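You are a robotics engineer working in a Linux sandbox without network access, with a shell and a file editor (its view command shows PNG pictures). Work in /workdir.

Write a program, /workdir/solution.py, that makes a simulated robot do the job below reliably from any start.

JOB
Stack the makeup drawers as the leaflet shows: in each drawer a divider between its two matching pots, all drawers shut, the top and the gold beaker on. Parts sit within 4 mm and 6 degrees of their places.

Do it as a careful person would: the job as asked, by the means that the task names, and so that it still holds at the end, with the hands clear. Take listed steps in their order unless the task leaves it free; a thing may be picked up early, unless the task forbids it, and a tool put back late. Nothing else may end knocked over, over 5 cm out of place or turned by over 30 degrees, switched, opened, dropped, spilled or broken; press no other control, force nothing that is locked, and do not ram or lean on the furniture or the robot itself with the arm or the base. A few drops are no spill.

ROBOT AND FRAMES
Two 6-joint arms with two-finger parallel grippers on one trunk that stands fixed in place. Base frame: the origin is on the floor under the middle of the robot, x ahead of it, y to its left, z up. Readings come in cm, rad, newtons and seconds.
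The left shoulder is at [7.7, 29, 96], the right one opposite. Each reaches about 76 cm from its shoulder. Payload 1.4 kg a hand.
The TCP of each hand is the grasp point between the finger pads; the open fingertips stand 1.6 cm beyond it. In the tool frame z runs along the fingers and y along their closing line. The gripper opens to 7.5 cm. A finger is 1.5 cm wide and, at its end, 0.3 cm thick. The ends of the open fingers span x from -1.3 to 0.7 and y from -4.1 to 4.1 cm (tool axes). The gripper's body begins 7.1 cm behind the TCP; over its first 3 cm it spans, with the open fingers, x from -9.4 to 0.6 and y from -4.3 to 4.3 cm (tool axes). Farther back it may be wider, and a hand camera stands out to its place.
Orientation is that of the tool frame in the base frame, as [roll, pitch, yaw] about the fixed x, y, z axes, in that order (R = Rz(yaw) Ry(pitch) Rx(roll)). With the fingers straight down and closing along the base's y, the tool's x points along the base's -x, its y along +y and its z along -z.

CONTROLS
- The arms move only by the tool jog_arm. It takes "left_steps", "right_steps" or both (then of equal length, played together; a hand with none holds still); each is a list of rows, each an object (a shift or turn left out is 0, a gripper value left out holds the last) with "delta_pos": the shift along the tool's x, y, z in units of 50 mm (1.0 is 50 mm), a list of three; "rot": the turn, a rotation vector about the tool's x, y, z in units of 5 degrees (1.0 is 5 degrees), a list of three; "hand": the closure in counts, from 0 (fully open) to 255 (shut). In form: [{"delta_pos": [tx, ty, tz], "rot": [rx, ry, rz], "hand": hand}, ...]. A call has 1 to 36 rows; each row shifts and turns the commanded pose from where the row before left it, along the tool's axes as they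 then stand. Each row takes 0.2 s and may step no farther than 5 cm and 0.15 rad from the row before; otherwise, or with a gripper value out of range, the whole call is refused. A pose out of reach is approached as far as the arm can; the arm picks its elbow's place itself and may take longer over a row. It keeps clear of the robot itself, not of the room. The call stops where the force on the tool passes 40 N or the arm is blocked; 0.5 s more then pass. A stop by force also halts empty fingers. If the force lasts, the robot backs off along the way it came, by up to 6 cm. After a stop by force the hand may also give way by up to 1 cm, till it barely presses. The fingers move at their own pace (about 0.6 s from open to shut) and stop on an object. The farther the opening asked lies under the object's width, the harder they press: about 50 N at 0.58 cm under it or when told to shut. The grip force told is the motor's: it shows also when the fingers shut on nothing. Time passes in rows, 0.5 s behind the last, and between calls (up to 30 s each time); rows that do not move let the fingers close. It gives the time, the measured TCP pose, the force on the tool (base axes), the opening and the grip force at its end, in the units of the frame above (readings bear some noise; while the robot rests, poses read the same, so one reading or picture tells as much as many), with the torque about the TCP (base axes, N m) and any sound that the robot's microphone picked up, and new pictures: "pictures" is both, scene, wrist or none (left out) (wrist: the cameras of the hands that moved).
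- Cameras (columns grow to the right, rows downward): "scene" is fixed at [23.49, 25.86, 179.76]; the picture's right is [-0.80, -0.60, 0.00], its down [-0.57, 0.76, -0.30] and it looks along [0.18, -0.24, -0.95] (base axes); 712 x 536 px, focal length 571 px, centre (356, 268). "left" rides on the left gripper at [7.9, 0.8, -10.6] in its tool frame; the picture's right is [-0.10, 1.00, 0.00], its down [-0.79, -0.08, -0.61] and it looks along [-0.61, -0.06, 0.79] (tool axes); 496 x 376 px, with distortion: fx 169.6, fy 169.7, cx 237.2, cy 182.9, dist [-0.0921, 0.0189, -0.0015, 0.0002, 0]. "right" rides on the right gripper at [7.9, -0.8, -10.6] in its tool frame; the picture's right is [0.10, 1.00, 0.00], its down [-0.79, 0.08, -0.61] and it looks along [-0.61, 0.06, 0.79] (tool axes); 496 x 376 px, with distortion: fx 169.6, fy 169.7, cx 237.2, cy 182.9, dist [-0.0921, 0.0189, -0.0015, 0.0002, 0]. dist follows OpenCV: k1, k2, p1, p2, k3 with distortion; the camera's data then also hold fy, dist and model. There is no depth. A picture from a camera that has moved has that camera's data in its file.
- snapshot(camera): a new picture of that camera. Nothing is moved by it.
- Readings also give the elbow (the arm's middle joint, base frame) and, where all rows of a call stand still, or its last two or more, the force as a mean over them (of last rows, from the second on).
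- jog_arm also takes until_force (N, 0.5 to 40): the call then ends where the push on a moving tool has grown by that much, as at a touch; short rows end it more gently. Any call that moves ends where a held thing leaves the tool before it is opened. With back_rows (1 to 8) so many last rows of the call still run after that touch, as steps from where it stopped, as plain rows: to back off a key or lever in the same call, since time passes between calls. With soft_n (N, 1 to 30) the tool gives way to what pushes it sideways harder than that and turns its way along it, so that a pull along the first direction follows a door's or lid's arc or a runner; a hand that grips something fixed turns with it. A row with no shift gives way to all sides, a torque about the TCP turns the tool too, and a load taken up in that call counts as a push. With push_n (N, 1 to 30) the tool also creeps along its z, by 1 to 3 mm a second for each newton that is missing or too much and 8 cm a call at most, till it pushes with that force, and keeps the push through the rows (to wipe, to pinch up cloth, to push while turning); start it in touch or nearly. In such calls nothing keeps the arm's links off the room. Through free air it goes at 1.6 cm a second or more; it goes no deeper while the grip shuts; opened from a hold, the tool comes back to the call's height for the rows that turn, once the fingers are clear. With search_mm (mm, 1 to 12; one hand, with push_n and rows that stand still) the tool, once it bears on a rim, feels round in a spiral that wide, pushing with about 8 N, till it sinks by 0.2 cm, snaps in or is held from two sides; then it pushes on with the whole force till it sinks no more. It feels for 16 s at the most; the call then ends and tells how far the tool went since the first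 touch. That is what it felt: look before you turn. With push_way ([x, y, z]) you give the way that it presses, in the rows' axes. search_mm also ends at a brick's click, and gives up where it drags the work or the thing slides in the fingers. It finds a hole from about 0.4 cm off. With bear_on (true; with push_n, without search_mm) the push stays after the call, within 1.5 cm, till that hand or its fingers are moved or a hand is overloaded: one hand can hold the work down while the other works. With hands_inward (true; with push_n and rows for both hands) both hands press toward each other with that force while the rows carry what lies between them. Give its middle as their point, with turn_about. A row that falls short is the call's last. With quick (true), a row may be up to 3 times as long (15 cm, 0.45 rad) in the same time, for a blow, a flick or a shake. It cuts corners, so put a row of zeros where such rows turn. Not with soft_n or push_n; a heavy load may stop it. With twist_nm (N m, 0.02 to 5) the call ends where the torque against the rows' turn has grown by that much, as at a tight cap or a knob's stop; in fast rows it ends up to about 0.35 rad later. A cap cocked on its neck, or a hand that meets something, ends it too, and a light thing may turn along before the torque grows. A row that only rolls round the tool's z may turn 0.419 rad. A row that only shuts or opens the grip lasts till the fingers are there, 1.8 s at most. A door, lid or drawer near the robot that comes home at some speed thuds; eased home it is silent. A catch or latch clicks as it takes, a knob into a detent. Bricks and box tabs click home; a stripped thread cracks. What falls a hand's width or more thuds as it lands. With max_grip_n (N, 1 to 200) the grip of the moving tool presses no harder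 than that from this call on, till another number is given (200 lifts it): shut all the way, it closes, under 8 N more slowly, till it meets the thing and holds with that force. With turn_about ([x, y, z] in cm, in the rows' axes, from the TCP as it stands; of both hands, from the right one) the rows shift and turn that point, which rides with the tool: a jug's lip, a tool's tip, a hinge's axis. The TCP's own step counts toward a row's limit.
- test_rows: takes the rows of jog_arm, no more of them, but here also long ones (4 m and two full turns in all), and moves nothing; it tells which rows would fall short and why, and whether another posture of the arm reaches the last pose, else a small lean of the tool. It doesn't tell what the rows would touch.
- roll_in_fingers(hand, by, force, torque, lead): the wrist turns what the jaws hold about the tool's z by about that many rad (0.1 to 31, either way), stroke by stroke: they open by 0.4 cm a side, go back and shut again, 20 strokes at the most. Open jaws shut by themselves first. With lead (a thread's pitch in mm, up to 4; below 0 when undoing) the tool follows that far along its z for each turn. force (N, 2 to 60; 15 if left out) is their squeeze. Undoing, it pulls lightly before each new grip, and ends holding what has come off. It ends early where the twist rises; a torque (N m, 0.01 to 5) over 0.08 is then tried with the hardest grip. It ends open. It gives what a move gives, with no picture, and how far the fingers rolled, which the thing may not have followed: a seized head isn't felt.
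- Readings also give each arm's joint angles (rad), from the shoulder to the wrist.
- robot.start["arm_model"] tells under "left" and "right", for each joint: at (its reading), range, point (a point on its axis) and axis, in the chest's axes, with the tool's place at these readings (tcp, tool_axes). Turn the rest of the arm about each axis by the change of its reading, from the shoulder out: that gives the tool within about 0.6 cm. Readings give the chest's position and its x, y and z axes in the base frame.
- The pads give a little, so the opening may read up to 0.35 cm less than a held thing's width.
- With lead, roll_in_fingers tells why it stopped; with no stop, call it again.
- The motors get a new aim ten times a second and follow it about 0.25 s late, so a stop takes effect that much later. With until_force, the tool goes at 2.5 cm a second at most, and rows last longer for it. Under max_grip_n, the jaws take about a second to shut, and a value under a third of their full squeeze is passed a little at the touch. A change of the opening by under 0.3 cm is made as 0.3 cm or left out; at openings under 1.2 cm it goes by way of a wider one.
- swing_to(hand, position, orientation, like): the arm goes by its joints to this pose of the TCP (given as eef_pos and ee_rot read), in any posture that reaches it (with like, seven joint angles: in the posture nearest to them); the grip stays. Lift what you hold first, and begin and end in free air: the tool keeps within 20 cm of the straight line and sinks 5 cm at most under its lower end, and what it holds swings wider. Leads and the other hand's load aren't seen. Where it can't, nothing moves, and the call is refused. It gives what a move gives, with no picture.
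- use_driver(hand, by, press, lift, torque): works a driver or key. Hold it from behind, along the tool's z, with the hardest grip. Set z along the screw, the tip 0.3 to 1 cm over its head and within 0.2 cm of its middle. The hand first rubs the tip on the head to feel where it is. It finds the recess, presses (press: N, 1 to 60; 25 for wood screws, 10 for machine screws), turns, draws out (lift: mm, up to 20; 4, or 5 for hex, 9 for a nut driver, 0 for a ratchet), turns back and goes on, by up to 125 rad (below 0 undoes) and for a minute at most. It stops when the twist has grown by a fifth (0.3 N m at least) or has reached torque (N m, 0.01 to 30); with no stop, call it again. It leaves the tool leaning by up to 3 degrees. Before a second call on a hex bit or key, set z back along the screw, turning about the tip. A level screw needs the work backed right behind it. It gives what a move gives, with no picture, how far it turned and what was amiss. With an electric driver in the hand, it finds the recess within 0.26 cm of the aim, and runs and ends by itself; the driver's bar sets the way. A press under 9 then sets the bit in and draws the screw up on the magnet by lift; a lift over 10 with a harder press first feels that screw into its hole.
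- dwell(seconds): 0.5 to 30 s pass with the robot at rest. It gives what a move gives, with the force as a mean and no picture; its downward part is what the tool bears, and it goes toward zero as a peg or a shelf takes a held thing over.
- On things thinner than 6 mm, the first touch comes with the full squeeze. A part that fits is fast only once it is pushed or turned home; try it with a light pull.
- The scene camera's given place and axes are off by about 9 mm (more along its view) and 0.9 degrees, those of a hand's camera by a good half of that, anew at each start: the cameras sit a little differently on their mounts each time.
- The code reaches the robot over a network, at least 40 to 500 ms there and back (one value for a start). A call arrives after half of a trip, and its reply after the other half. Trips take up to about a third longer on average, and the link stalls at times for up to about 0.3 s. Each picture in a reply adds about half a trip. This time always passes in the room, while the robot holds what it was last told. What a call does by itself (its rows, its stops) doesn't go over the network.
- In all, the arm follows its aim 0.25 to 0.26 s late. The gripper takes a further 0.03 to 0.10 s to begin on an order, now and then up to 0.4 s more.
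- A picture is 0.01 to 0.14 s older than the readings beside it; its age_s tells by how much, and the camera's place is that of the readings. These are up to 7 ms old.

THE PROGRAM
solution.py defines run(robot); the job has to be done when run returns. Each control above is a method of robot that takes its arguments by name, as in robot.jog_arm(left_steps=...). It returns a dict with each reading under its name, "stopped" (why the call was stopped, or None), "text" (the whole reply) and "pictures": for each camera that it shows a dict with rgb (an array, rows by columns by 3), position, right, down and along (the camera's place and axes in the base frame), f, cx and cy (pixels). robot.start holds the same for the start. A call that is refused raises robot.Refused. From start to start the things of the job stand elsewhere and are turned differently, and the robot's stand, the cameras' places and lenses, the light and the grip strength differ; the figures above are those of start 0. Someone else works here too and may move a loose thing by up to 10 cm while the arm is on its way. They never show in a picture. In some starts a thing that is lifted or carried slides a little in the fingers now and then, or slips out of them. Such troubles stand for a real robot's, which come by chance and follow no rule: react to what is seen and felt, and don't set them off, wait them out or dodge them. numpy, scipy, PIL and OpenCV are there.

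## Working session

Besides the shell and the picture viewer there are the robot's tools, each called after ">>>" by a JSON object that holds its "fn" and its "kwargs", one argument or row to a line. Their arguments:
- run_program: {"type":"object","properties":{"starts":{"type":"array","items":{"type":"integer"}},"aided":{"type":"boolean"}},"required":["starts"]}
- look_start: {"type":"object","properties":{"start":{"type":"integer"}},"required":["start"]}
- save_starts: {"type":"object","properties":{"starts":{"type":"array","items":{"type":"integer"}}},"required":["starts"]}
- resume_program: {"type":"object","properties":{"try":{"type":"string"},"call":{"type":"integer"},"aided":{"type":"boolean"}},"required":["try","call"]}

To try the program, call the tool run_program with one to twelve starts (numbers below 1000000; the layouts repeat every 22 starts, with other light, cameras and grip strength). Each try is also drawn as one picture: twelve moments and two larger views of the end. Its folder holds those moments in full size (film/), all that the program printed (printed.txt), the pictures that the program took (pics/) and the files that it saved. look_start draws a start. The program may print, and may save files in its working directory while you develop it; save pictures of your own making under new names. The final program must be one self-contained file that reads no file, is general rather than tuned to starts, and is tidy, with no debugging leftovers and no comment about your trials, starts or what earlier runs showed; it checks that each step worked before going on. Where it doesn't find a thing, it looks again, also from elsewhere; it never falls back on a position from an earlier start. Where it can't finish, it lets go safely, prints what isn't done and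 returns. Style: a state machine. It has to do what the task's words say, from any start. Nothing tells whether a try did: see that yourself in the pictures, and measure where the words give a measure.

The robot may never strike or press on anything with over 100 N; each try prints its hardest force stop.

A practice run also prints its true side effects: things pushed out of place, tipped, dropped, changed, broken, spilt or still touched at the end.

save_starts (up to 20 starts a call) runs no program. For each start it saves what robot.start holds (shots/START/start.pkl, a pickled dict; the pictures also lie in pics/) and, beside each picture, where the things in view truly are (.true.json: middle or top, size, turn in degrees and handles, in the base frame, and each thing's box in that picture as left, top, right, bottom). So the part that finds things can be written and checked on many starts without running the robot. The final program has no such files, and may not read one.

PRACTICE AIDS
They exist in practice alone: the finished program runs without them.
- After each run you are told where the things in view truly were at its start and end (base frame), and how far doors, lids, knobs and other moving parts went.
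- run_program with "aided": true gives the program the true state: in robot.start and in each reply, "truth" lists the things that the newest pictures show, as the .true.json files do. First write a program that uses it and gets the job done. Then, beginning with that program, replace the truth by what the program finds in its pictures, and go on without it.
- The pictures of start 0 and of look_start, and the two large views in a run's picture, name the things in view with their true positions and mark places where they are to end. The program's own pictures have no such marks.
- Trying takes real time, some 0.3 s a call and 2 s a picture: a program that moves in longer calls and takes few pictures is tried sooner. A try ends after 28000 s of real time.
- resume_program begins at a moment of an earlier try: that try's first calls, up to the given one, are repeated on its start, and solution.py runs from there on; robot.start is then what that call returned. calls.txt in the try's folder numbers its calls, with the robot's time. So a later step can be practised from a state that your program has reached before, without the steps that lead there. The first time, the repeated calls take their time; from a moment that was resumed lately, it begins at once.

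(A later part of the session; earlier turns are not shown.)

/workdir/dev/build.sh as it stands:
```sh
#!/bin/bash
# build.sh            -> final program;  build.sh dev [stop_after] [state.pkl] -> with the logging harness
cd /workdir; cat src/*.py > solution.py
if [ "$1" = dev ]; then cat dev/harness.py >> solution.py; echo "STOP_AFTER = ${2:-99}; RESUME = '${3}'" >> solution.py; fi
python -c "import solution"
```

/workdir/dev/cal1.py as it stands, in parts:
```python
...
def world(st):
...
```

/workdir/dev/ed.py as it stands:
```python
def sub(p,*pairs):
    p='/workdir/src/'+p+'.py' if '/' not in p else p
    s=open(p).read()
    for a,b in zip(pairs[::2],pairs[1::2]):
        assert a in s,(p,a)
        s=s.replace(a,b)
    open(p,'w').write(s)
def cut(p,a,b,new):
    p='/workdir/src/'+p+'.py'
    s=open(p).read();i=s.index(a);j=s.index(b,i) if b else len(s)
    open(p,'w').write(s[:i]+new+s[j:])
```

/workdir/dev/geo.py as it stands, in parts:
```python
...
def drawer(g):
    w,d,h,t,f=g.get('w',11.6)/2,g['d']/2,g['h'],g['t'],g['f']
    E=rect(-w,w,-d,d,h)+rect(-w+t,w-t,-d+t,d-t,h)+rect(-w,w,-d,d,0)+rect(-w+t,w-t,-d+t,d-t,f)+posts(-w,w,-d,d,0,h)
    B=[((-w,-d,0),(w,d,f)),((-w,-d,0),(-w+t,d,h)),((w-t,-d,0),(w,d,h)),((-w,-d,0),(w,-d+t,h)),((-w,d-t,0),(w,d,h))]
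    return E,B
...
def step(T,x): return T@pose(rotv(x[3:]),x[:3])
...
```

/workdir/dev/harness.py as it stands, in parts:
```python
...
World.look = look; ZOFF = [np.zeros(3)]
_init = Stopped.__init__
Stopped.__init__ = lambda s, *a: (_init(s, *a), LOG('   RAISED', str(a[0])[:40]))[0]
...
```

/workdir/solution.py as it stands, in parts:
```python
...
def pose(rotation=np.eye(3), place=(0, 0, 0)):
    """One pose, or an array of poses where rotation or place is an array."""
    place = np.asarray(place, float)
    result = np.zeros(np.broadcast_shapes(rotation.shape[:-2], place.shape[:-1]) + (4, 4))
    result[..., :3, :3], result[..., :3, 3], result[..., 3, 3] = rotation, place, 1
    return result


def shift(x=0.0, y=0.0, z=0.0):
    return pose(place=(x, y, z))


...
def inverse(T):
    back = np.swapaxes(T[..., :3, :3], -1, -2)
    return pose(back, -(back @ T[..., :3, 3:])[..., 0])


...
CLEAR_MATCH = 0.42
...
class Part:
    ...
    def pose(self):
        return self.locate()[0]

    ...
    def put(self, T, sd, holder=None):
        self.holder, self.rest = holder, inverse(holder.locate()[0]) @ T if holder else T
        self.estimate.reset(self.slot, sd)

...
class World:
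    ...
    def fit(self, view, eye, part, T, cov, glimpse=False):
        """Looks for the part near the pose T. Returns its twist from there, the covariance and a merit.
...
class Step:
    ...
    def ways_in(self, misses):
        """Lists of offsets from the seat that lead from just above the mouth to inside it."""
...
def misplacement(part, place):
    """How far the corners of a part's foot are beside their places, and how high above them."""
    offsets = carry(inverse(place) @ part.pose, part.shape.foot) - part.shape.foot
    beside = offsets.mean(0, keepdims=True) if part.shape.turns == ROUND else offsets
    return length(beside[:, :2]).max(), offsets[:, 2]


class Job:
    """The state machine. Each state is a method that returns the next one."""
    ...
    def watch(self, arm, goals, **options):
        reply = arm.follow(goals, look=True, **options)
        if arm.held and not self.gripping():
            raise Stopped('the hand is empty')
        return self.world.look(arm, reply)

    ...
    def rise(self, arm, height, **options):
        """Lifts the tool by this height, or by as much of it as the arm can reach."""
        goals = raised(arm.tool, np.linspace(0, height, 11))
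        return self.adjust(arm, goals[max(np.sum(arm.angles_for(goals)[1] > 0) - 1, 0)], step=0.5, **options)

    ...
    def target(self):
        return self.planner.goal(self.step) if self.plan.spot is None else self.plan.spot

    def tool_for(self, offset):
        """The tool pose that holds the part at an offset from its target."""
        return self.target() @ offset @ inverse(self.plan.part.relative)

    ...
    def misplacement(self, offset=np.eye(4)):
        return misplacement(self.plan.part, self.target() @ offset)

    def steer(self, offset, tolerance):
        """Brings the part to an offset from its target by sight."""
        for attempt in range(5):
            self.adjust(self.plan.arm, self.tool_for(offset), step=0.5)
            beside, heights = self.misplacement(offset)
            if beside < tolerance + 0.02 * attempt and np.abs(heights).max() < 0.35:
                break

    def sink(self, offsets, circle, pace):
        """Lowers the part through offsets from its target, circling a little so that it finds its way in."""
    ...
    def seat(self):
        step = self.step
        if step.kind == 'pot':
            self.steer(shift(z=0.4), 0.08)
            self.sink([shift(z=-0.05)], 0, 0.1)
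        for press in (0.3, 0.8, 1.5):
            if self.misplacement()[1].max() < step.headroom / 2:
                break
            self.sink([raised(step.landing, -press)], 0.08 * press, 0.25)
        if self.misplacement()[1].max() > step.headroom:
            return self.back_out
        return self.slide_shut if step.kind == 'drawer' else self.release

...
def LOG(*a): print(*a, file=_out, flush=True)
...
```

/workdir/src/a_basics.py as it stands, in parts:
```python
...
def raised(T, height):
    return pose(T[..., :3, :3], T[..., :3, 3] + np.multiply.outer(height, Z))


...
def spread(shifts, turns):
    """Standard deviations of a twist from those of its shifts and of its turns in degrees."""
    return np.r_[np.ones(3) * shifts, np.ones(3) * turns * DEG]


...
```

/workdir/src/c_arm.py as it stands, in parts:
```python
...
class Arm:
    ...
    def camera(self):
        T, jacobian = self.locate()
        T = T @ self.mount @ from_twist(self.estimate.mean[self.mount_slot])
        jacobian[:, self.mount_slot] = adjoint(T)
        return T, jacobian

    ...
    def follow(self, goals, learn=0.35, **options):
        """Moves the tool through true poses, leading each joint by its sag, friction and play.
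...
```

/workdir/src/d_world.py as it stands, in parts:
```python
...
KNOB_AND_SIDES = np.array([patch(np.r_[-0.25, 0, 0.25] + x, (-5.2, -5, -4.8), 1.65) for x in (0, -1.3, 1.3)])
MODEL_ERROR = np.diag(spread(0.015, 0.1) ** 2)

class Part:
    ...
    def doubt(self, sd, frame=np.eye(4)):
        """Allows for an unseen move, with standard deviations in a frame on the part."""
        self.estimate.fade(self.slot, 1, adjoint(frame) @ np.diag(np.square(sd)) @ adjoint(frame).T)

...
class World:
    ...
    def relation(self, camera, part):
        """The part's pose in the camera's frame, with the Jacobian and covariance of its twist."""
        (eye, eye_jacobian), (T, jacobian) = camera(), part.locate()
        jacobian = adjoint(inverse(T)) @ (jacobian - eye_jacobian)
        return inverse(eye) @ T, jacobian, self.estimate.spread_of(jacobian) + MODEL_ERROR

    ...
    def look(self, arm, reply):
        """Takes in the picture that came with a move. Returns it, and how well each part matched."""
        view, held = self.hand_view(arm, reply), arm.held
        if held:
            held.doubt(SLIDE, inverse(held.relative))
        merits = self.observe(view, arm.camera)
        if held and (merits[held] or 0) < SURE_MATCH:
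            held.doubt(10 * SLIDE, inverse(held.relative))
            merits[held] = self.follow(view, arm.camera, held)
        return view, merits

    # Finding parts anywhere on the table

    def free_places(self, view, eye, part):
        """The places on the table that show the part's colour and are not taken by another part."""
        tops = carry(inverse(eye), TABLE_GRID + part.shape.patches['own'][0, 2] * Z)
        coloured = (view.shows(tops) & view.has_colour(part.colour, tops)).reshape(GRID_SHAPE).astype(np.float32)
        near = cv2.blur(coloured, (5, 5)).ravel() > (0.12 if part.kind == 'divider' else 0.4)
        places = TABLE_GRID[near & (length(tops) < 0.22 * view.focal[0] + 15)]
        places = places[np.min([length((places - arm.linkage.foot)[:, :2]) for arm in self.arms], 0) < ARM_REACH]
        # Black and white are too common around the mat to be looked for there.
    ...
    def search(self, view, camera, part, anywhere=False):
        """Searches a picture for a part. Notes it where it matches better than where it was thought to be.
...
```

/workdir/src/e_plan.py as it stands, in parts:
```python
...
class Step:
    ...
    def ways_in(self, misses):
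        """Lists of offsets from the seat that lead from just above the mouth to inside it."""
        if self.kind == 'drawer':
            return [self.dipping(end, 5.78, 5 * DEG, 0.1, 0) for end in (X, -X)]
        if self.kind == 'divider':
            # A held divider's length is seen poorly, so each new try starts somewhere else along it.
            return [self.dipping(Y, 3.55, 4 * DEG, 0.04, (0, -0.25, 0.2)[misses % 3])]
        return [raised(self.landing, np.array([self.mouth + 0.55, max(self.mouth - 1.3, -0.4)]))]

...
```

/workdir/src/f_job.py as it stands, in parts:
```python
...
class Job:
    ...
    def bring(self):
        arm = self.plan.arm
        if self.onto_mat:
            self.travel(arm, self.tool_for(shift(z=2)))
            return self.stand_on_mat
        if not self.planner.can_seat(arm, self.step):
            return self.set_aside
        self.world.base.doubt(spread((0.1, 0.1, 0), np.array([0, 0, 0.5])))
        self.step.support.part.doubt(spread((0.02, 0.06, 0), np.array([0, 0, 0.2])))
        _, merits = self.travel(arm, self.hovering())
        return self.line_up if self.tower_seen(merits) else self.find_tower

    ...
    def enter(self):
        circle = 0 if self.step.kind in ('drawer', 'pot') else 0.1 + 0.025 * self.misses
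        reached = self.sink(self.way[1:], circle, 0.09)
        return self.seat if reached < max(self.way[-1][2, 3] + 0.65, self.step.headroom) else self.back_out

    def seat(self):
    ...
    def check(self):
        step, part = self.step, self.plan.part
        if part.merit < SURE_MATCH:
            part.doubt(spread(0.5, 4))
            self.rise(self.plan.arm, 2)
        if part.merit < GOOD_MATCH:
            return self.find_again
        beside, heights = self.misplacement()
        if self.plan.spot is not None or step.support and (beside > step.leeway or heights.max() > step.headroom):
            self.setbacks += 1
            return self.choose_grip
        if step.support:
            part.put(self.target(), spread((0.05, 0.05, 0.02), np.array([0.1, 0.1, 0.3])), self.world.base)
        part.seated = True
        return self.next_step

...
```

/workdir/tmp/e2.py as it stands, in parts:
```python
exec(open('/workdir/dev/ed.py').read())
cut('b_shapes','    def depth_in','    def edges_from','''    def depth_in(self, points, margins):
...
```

```bash
cd /workdir && python dev/stat.py '014*' '015*' | grep miss | cut -c1-110; python - <<'E'
import re,glob,numpy as np
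np.set_printoptions(precision=1,suppress=True,linewidth=200)
# frames/top: last line_up est & truth, and result of enter
ok=[];bad=[]
for f in sorted(glob.glob('/workdir/runs/01[45]*/log.txt')):
    L=[l for l in open(f) if l.strip()];kind=None
    for i,l in enumerate(L):
        w=l.split()
        if w[0]=='APPROACH': kind=w[2];g=re.search(r'grip \[(.*?)\] tilt (\d+)',l);grip=np.array(g[1].split(),float)
        if kind in('frame','top') and len(w)>1 and w[1]=='enter':
            P=lambda l:(np.array(re.search(r'P@g (\S+) (\S+) (\S+)/(\S+) (\S+) (\S+)',l).groups(),float),np.array((re.search(r'TRUE (\S+) (\S+) (\S+) (\S+)',l) or re.search('(9)(9)(9)(9)','9999')).groups(),float))
            e0,t0=P(L[i-1]);e1,t1=P(l);(bad if t1[2]>3 else ok).append(np.r_[e0,t0[:2],e1[:2],t1[:3],grip,kind=='top'])
ok,bad=np.array(ok),np.array(bad);print(len(ok),len(bad));print('ok  rms',np.sqrt((ok**2).mean(0)));print(bad)
E
```

```text
   miss beaker 123#232 [-1.2  3.4  7.3  1.5  0.5  0. ] [nan nan nan]
   miss beaker 127#245 [-3.4 -2.2  7.5 -0.4  1.7  0.2] [nan nan nan]
   miss divider 120#53 [-2.2  0.5 28.1  0.2  0.7  0.2] [-2.2 -1.1 29.7]
   miss divider 132#73 [ 0.6 -1.4 30.7 -0.3  0.3 -0.1] [ 0.1 -3.  32.7]
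   miss frame 116#160 [ 1.8  2.3  8.3  1.1 -0.6 -0.2] [1. 2. 8.]
   miss frame 122#161 [ 1.8  1.8  7.8  0.7 -0.3  0.4] [ 2.  1. 10.]
   miss frame 122#165 [ 1.6  1.3  7.5  0.2 -0.1  0.3] [ 2.  1. 10.]
   miss frame 124#91 [ 0.  -0.4  6.   0.3  0.  -0. ] [1.  0.2 5. ]
   miss frame 119#91 [-0.9  2.3  8.2  1.  -0.1  0.1] [-0.5  1.9  8. ]
   miss frame 119#95 [ 1.4  2.9  8.5  0.9 -0.2  0.1] [1.4 2.4 8. ]
   miss frame 119#98 [ 0.3  1.5  8.1  0.9  0.  -0.1] [0.7 1.2 8. ]
   miss frame 119#170 [-0.   3.9  7.9  1.2 -0.2  0.2] [-0.1  4.1  8. ]
   miss frame 120#88 [-3.3 -0.6  8.2  0.2  0.6  0.2] [-3.4 -1.1  8. ]
   miss frame 120#91 [-2.2  0.2  8.2  0.1  0.5  0. ] [-2.9  0.8  8. ]
   miss frame 120#94 [-2.2 -1.3  8.   0.1  0.4  0.4] [-2.5 -1.4  8. ]
   miss frame 120#215 [0.1 3.3 8.9 1.6 0.4 0. ] [-0.1  3.2  8. ]
   miss frame 120#220 [-4.5  3.3  9.2  1.1  0.5  0.4] [-4.9  4.5  9. ]
   miss frame 120#225 [-3.5  4.9  9.8  1.6  0.8  0.2] [-3.7  5.2  9. ]
   miss frame 127#96 [-0.4  1.4  8.7  0.5  0.4  0.1] [-0.7  1.2  8. ]
   miss frame 127#162 [-1.6  3.6  8.5  1.4  0.5 -0.1] [-1.2  3.4  8. ]
   miss frame 128#87 [ 2.1  2.7  8.2  0.9 -0.3 -0.1] [3. 2. 8.]
   miss frame 128#92 [ 1.1  1.8  8.1  0.7 -0.3 -0.1] [2. 1. 8.]
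   miss frame 128#159 [ 0.1  0.3  8.2  0.7 -0.5  0.1] [-1.  2.  8.]
   miss frame 130#160 [-1.6  2.   8.7  0.8  0.8 -0.1] [-2.7  1.7  8. ]
   miss top 116#228 [ 2.5  1.5  8.1  1.2 -0.3 -0.1] [3. 1. 8.]
   miss top 119#275 [ 1.4  3.7  8.4  1.8 -0.2 -0.2] [1.2 3.4 8. ]
   miss top 119#279 [-0.1  2.6  8.1  1.1 -0.1 -0.2] [0.5 2.2 8. ]
   miss top 119#283 [-0.2  2.9  8.4  1.3 -0.2  0.1] [-0.7  2.9  8. ]
51 24
ok  rms [ 0.5  0.6 13.5  0.2  0.2  0.1  0.8  0.8  0.3  0.5  0.5  0.5  0.4  5.   1.5  3.3  0.6]
[[ 0.1 -0.5 12.2 -0.1 -0.   0.1  0.   0.   1.8  2.3  1.   2.   8.  -6.5 -1.   3.2  0. ]
 [-0.7  1.1 14.2  0.2 -0.3 -0.   0.   1.   2.5  1.5  3.   1.   8.   0.  -0.7  3.4  1. ]
 [ 0.1  0.1 13.6  0.2  0.1  0.1  0.   0.   1.4  3.7  1.2  3.4  8.   0.  -0.7  3.4  1. ]
 [ 0.3 -0.9 12.1 -0.   0.2 -0.   0.2 -1.  -0.1  2.6  0.5  2.2  8.   0.  -0.7  3.4  1. ]
 [-0.1 -0.2 12.8 -0.2  0.1 -0.1  0.   0.  -0.2  2.9 -0.7  2.9  8.   0.  -0.7  3.4  1. ]
 [-0.5 -0.8 13.  -0.1  0.3  0.   0.  -1.   1.8  1.8  2.   1.  10.  -0.5  4.   3.   0. ]
 [ 0.1  0.3 13.7  0.3  0.2  0.   0.   0.   1.6  1.3  2.   1.  10.  -0.5  4.   3.   0. ]
 [-0.5 -1.4 13.  -0.1  0.  -0.   0.2 -1.   0.  -0.4  1.   0.2  5.  -6.5 -1.1  3.3  0. ]
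 [-0.5 -0.3 14.  -0.3  0.   0.   0.   0.  -0.9  2.3 -0.5  1.9  8.  -6.5 -1.1  3.4  0. ]
 [-0.7 -0.5 13.3 -0.2  0.1 -0.   0.   0.   1.4  2.9  1.4  2.4  8.  -6.5 -1.1  3.4  0. ]
 [ 0.1 -0.2 13.1  0.   0.1  0.1  1.   0.3  0.3  1.5  0.7  1.2  8.  -6.5 -1.1  3.4  0. ]
 [-0.  -1.2 12.7 -0.  -0.  -0.   0.3 -1.  -0.   3.9 -0.1  4.1  8.  -6.5 -1.   3.2  0. ]
 [-0.7 -0.5 14.1 -0.2  0.1  0.1 -1.2 -0.7 -3.3 -0.6 -3.4 -1.1  8.   6.5 -1.1  3.3  0. ]
 [ 0.6  0.  13.3  0.1  0.1 -0.   0.   0.  -2.2  0.2 -2.9  0.8  8.   6.5 -1.1  3.3  0. ]
 [ 0.2  0.3 14.4  0.  -0.1  0.1 -1.   0.3 -2.2 -1.3 -2.5 -1.4  8.   6.5 -1.1  3.3  0. ]
 [ 1.2 -0.6 10.7 -0.2 -0.4 -0.2  0.3  1.   0.1  3.3 -0.1  3.2  8.   6.5 -1.   3.2  0. ]
 [ 0.8 -0.2 12.7 -0.1 -0.1 -0.   0.3  1.  -4.5  3.3 -4.9  4.5  9.   6.5 -1.   3.2  0. ]
 [-1.   0.1 12.8 -0.1  0.1  0.1 -1.6  1.5 -3.5  4.9 -3.7  5.2  9.   6.5 -1.   3.2  0. ]
 [ 0.1 -0.7 14.1 -0.1 -0.5  0.   0.   0.  -0.4  1.4 -0.7  1.2  8.   6.5 -1.1  3.4  0. ]
 [ 0.4 -0.2 14.2  0.1 -0.1  0.   0.   0.  -1.6  3.6 -1.2  3.4  8.   6.5 -1.   3.2  0. ]
 [-0.4 -0.2 12.   0.   0.3  0.1  0.   0.   2.1  2.7  3.   2.   8.  -6.5 -1.1  3.3  0. ]
 [-0.1 -0.7 12.6 -0.2  0.   0.   1.  -1.   1.1  1.8  2.   1.   8.  -6.5 -1.1  3.3  0. ]
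 [-0.7 -0.7 14.1 -0.1  0.3  0.1 -1.   0.   0.1  0.3 -1.   2.   8.  -6.5 -1.1  3.4  0. ]
 [-0.7 -0.4 14.3  0.2  0.1  0.2 -2.2 -0.5 -1.6  2.  -2.7  1.7  8.   0.6  4.   3.1  0. ]]
```

```bash
cd /workdir && python - <<'E'
exec(open('/workdir/dev/ed.py').read())
sub('f_job',"""        if step.kind == 'pot':
            self.steer(shift(z=0.4), 0.08)
            self.sink([shift(z=-0.05)], 0, 0.1)
""","""        for _ in range(3 * (step.kind == 'pot')):
            self.steer(shift(z=0.4), 0.08)
            self.sink([shift(z=-0.05)], 0, 0.1)
            if self.misplacement()[0] < 0.14:
                break
""")
E
ls runs/015_start119/state05* runs/015_start128/state05*; cat > dev/x_pins.py <<'E'

def _enter(self):
    if self.step.kind not in ('frame', 'top'): return _old_enter(self)
    arm = self.plan.arm; m = self.step.mouth; N = XN.setdefault('n', 0); k = 'ABCD'[N % 4]; XN['n'] += 1
    z0 = (inverse(self.target()) @ self.plan.part.pose)[2, 3]
    if k in 'AB': h = self.sink(self.way[1:], 0.1 * (k == 'A'), 0.09)
    else:
        zs = np.r_[np.linspace(z0, m + 0.15, 4)[1:], np.linspace(m + 0.15, m - 0.4, 25)[1:], np.linspace(m - 0.4, -0.4, 6)[1:]]
        r = np.r_[0, 0, 0.3, np.linspace(0.5, 1, 24), 0.7, 0.3, 0, 0, 0] * (0.13 if k == 'C' else 0.22); a = np.arange(len(zs)) * np.pi / 3.5 + N
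        self.watch(arm, self.tool_for(pose(place=np.c_[r * np.cos(a), r * np.sin(a), zs])), learn=0); h = self.misplacement()[1].max()
    XN.setdefault(k, []).append(int(h * 10)); LOG('TRIAL', k, round(h, 2))
    self.rise(arm, m + 1.6 - self.misplacement()[1].min(), learn=0)
    if XN['n'] >= 48: print(XN); raise KeyboardInterrupt
    return self.line_up
XN = {}; _old_enter = Job.enter; _enter.__name__ = 'enter'; Job.enter = _enter
E
dev/build.sh dev 6 $(ls /workdir/runs/015_start119/state05*) && cat dev/x_pins.py >> solution.py && python -c "import solution"
```

```text
runs/015_start119/state05_81.pkl
runs/015_start128/state05_77.pkl
```

>>> {"fn": "resume_program", "kwargs": {
  "try": "015_start119",
  "call": 81,
  "aided": true
}}

```text
start 119: the program ran to its end; ended at 897 s after 186 calls; force stops 0; side effects: tower frame is still touched; picture: runs/017_start119/film.png
truly, at the start (base frame, cm): drawer tower base middle [59.1, -3.7, 78.1], turned -125.0 degrees; makeup drawer middle [51.7, 35.8, 76.6], turned -90.0 degrees; drawer divider middle [55.7, -16.7, 76.7], turned -90.0 degrees; face balm pot middle [39.7, -15.6, 76.1], turned -90.0 degrees; face balm pot middle [46.7, -22.7, 76.1], turned -90.0 degrees; stacking frame middle [64.9, 18.2, 77.5], turned -90.0 degrees; makeup drawer middle [52.4, 18.3, 76.6], turned -90.0 degrees; drawer divider middle [55.7, -20.7, 76.7], turned -90.0 degrees; eye shadow pot middle [39.6, -29.6, 76.1], turned -90.0 degrees; eye shadow pot middle [48.5, -16.9, 76.1], turned 1.0 degrees; stacking frame middle [33.8, 14.0, 77.3], turned -91.0 degrees; makeup drawer middle [39.9, 35.9, 76.6], turned -90.0 degrees; drawer divider middle [55.7, -24.7, 76.7], turned -90.0 degrees; lip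 balm pot middle [41.3, -21.4, 76.1], turned -169.0 degrees; lip balm pot middle [46.6, -29.7, 76.1], turned -90.0 degrees; tower top middle [65.0, 35.7, 76.7], turned -90.0 degrees
truly, at the end (base frame, cm): drawer tower base middle [46.9, -1.3, 78.1], turned -105.0 degrees; makeup drawer middle [45.9, -0.9, 78.3], turned -105.0 degrees; drawer divider middle [55.7, -16.8, 76.7], turned -90.0 degrees; face balm pot middle [46.0, -3.9, 78.2], turned -59.0 degrees; face balm pot middle [47.5, 1.7, 78.2], turned -34.0 degrees; stacking frame middle [64.9, 18.2, 77.5], turned -90.0 degrees; makeup drawer middle [52.4, 18.3, 76.6], turned -90.0 degrees; drawer divider middle [55.7, -20.8, 76.7], turned -90.0 degrees; eye shadow pot middle [39.6, -29.6, 76.1], turned -90.0 degrees; eye shadow pot middle [48.5, -16.9, 76.1], turned 1.0 degrees; stacking frame middle [47.0, -1.3, 85.6], turned -106.0 degrees; makeup drawer middle [39.9, 35.8, 76.6], turned -90.0 degrees; drawer divider middle [46.8, -1.1, 78.4], turned -105.0 degrees; lip balm pot middle [41.3, -21.5, 76.1], turned -169.0 degrees; lip balm pot middle [46.6, -29.7, 76.1], turned -90.0 degrees; tower top middle [65.0, 35.7, 76.7], turned -90.0 degrees
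{'n': 48, 'A': [8, 9, 9, 1, 9, 8, 0, 0, 1, 1, 1, 1], 'B': [0, 6, 0, 1, 0, 0, 9, 0, 9, 1, 1, 1], 'C': [9, 8, 9, 9, 9, 0, 9, 1, 0, 9, 1, 1], 'D': [4, 0, 0, 9, 9, 8, 10, 1, 1, 1, 10, 1]}
```

```bash
cd /workdir && grep -B2 "TRIAL B" runs/017_start119/log.txt | grep -v "^--" | sed -E 's/.*P@g//; s/\|.*//' | paste - - - | cut -c1-170; cat > dev/x_pins.py <<'E'

def _line_up(self):
    if self.step.kind not in ('frame', 'top'): return _old_line_up(self)
    arm = self.plan.arm; m = self.step.mouth; N = XN.setdefault('n', 0); k = 'BEF'[N % 3]; XN['n'] += 1; n0 = REC.n
    self.way = self.step.ways_in(0)[0]
    if k == 'B': self.steer(self.way[0], 0.12)
    if k == 'E': self.steer(self.way[0], 0.06)
    if k == 'F':
        self.steer(shift(z=m + 0.8), 0.15); self.steer(shift(z=m + 0.3), 0.07)
    h = self.sink(self.way[1:], 0, 0.09)
    XN.setdefault(k, []).append((int(h * 10), REC.n - n0)); LOG('TRIAL', k, round(h, 2))
    self.rise(arm, m + 1.6 - self.misplacement()[1].min(), learn=0)
    if XN['n'] >= 48: print(XN); raise KeyboardInterrupt
    return self.line_up
XN = {}; _old_line_up = Job.line_up; _line_up.__name__ = 'line_up'; Job.line_up = _line_up
E
dev/build.sh dev 6 $(ls /workdir/runs/015_start119/state05*) && cat dev/x_pins.py >> solution.py && python -c "import solution"
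```

```text
 -1.1 0.3 11.6/-0.2 0.2 0.0 TRUE -0.3 1.0 11.0 0 t0 	 -0.5 -0.5 0.8/0.1 -0.0 0.2 TRUE 0.0 0.0 0.0 0 t0 	TRIAL B 0.09
 0.8 0.4 12.8/-0.1 -0.0 -0.0 TRUE 1.0 0.3 12.0 -1 t0 	 0.3 0.3 6.1/0.1 -0.0 0.1 TRUE 0.7 1.2 6.0 0 t0 	TRIAL B 0.62
 -1.0 0.3 14.5/-0.0 0.0 0.0 TRUE -0.3 1.0 14.0 0 t0 	 -1.1 -0.7 0.5/-0.2 -0.0 0.4 TRUE -0.3 1.0 0.0 0 t0 	TRIAL B 0.07
 0.0 0.1 14.6/0.0 0.1 -0.2 TRUE 0.7 1.2 14.0 -1 t0 	 -0.4 -1.0 1.0/0.3 0.1 0.1 TRUE 1.0 0.3 0.0 -1 t0 	TRIAL B 0.14
 0.5 0.5 13.4/0.0 -0.1 0.0 TRUE 0.7 1.2 13.0 0 t0 	 -0.7 -0.5 0.8/0.2 -0.0 0.1 TRUE -0.3 1.0 0.0 0 t0 	TRIAL B 0.09
 0.5 -0.2 13.7/-0.1 -0.0 -0.0 TRUE 1.0 0.3 13.0 -1 t0 	 0.0 -0.7 0.6/0.1 0.0 0.1 TRUE 1.0 0.3 0.0 -1 t0 	TRIAL B 0.07
 -0.2 -0.8 11.6/-0.2 0.1 -0.0 TRUE 1.0 0.3 11.0 -1 t0 	 1.5 1.6 8.5/0.4 -0.3 0.0 TRUE 1.4 2.4 8.0 -1 t1 	TRIAL B 0.91
 -0.4 -0.4 12.5/-0.1 0.2 0.2 TRUE 0.0 0.0 12.0 0 t0 	 -0.1 -1.0 0.7/-0.0 -0.0 0.0 TRUE 1.0 0.3 0.0 -1 t0 	TRIAL B 0.08
 -0.0 -0.4 11.1/-0.1 0.1 -0.3 TRUE 1.0 0.3 10.0 -1 t0 	 0.7 1.7 8.7/0.5 -0.1 -0.0 TRUE 1.4 2.4 8.0 -1 t1 	TRIAL B 0.92
 0.7 1.4 11.4/0.2 -0.0 -0.0 TRUE 1.4 2.4 10.0 -1 t0 	 -0.6 -1.4 0.9/-0.1 0.1 0.1 TRUE 1.0 0.3 0.0 -1 t0 	TRIAL B 0.11
 0.7 0.2 15.4/-0.2 -0.2 -0.1 TRUE 1.7 1.5 14.0 -1 t0 	 -0.4 -1.5 1.4/0.2 0.0 0.0 TRUE 1.0 0.3 0.0 -1 t1 	TRIAL B 0.16
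 -0.2 -0.3 12.9/0.0 0.0 -0.1 TRUE 0.0 0.0 12.0 -1 t0 	 -0.4 -0.9 1.0/0.2 0.1 0.0 TRUE 0.0 0.0 0.0 -1 t0 	TRIAL B 0.13
```

>>> {"fn": "resume_program", "kwargs": {
  "try": "015_start119",
  "call": 81,
  "aided": true
}}

```text
start 119: the program ran to its end; ended at 939 s after 251 calls; force stops 0; side effects: tower frame is still touched; picture: runs/018_start119/film.png
truly, at the start (base frame, cm): drawer tower base middle [59.1, -3.7, 78.1], turned -125.0 degrees; makeup drawer middle [51.7, 35.8, 76.6], turned -90.0 degrees; drawer divider middle [55.7, -16.7, 76.7], turned -90.0 degrees; face balm pot middle [39.7, -15.6, 76.1], turned -90.0 degrees; face balm pot middle [46.7, -22.7, 76.1], turned -90.0 degrees; stacking frame middle [64.9, 18.2, 77.5], turned -90.0 degrees; makeup drawer middle [52.4, 18.3, 76.6], turned -90.0 degrees; drawer divider middle [55.7, -20.7, 76.7], turned -90.0 degrees; eye shadow pot middle [39.6, -29.6, 76.1], turned -90.0 degrees; eye shadow pot middle [48.5, -16.9, 76.1], turned 1.0 degrees; stacking frame middle [33.8, 14.0, 77.3], turned -91.0 degrees; makeup drawer middle [39.9, 35.9, 76.6], turned -90.0 degrees; drawer divider middle [55.7, -24.7, 76.7], turned -90.0 degrees; lip balm pot middle [41.3, -21.4, 76.1], turned -169.0 degrees; lip balm pot middle [46.6, -29.7, 76.1], turned -90.0 degrees; tower top middle [65.0, 35.7, 76.7], turned -90.0 degrees
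truly, at the end (base frame, cm): drawer tower base middle [46.9, -1.3, 78.1], turned -105.0 degrees; makeup drawer middle [45.9, -0.9, 78.3], turned -105.0 degrees; drawer divider middle [55.7, -16.8, 76.7], turned -90.0 degrees; face balm pot middle [46.0, -3.9, 78.2], turned -59.0 degrees; face balm pot middle [47.5, 1.7, 78.2], turned -34.0 degrees; stacking frame middle [64.9, 18.2, 77.5], turned -90.0 degrees; makeup drawer middle [52.4, 18.3, 76.6], turned -90.0 degrees; drawer divider middle [55.7, -20.8, 76.7], turned -90.0 degrees; eye shadow pot middle [39.6, -29.7, 76.1], turned -90.0 degrees; eye shadow pot middle [48.5, -16.9, 76.1], turned 1.0 degrees; stacking frame middle [46.9, -1.3, 85.5], turned -105.0 degrees; makeup drawer middle [39.9, 35.8, 76.6], turned -90.0 degrees; drawer divider middle [46.8, -1.1, 78.4], turned -105.0 degrees; lip balm pot middle [41.3, -21.5, 76.1], turned -169.0 degrees; lip balm pot middle [46.6, -29.7, 76.1], turned -90.0 degrees; tower top middle [65.0, 35.7, 76.7], turned -90.0 degrees
{'n': 48, 'B': [(1, 3), (6, 2), (0, 2), (9, 5), (0, 2), (6, 2), (0, 2), (0, 2), (0, 3), (1, 2), (1, 3), (1, 3), (1, 2), (0, 2), (9, 2), (8, 2)], 'E': [(0, 3), (6, 2), (4, 3), (0, 6), (1, 3), (0, 4), (1, 6), (0, 4), (1, 6), (1, 2), (1, 4), (1, 4), (1, 4), (9, 4), (0, 4), (8, 4)], 'F': [(0, 5), (0, 7), (0, 4), (0, 8), (0, 4), (1, 10), (0, 4), (1, 7), (1, 7), (1, 6), (1, 5), (1, 6), (1, 5), (1, 6), (0, 5), (0, 5)]}
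```

```bash
cd /workdir && python - <<'E'
exec(open('/workdir/dev/ed.py').read())
sub('e_plan',"np.array([self.mouth + 0.55, max(self.mouth - 1.3, -0.4)])","np.array([self.mouth + 0.8, max(self.mouth - 1.3, -0.4)])")
sub('f_job',"""            self.steer(self.way[0], 0.12)
""","""            self.steer(self.way[0], 0.13)
            if self.step.kind in ('frame', 'top', 'beaker'):
                self.steer(raised(self.way[0], -0.5), 0.07)
""",
"""        circle = 0 if self.step.kind in ('drawer', 'pot') else 0.1 + 0.025 * self.misses
        reached = self.sink(self.way[1:], circle, 0.09)
        return self.seat if reached < max(self.way[-1][2, 3] + 0.65, self.step.headroom) else self.back_out
""","""        reached = self.sink(self.way[1:], 0.04 * max(self.misses - 1, 0), 0.09)
        return self.seat if reached < 0.8 * self.step.mouth else self.back_out
""",
"        self.step.support.part.doubt(spread((0.02, 0.06, 0), np.array([0, 0, 0.2])))\n","",
"part.put(self.target(), spread((0.05, 0.05, 0.02), np.array([0.1, 0.1, 0.3])), self.world.base)",
"part.put(self.target(), spread((0.03, 0.008, 0.02), np.array([0.1, 0.1, 0.2])), self.world.base)")
sub('d_world',"""            merits[held] = self.follow(view, arm.camera, held)
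        return view, merits
""","""            merits[held] = self.follow(view, arm.camera, held)
        for part, merit in merits.items():
            if part.kind == 'drawer' and part.seated and merit is not None and merit < CLEAR_MATCH:
                self.check_drawer(view, arm.camera, part, merit)
        return view, merits

    def check_drawer(self, view, camera, drawer, merit):
        \"\"\"Notes a seated drawer as having slid out, if it matches clearly better that way.\"\"\"
        result = self.fit(view, camera()[0], drawer, drawer.pose, self.relation(camera, drawer)[2] + DRAWN_OUT)
        if result and result[0][1] < -0.3 and result[2] > max(merit + 0.12, CLEAR_MATCH):
            drawer.put(drawer.pose @ shift(y=result[0][1]), spread((0.03, 0.05, 0.02), 0.2), self.base)
""","MODEL_ERROR =","DRAWN_OUT = np.diag(spread((0, 0.8, 0), 0) ** 2)\nMODEL_ERROR =")
E
sed -i "s/^_init = Stopped.__init__/_cd = World.check_drawer\ndef _check_drawer(self, view, camera, d, m):\n    a = d.rest; _cd(self, view, camera, d, m)\n    if d.rest is not a: LOG('DRAWER_OUT', d.relative[1, 3].round(2))\nWorld.check_drawer = _check_drawer\n_init = Stopped.__init__/" dev/harness.py
cat dev/digest.py; dev/build.sh dev
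```

```text
# one line per step of each log
import sys,glob,re
for f in sorted(sum([glob.glob(f'/workdir/runs/{a}/log.txt') for a in sys.argv[1:]],[])):
    out=[];last=None;L=open(f).read().split('\n')
    for l in L:
        w=l.split()
        if not w: continue
        if w[0]=='APPROACH':
            k=w[2][:3]+w[4]+w[6][0].upper()+('(spot)' if 'spot None' not in l else '');out.append(('\n   ' if w[2] in('frame','top') and last!=w[2] else ' ')+k+':');last=w[2]
        elif w[0][0]=='#':
            s=w[1];out.append(dict(survey='v',approac='a',grasp='g',lift='u',bring='b',stand_o='m',line_up='l',enter='e',seat='s',back_ou='X',release='r',slide_s='p',check='c').get(s,'?'))
            m=re.search(r'TRUE (\S+) (\S+) (\S+) (\S+) t(\d+)',l)
            if s=='release' and m and (max(abs(float(m[1])),abs(float(m[2])))>3.1 or abs(float(m[3]))>2.5 or int(m[5])>1): out.append(f'<{m[1]},{m[2]},{m[3]},t{m[5]}>')
        elif w[0] in('STOPPED','SOUND','RAISED'): out.append(f'[{l.strip()[:110]}]')
        elif w[0].isupper(): out.append(f' {w[0]} ')
        elif w[0]=='end': out.append(' '+l[4:].replace('array',''))
        elif 'Error' in w[0]: out.append(l)
    print(f.split('/')[-2],''.join(out))
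```

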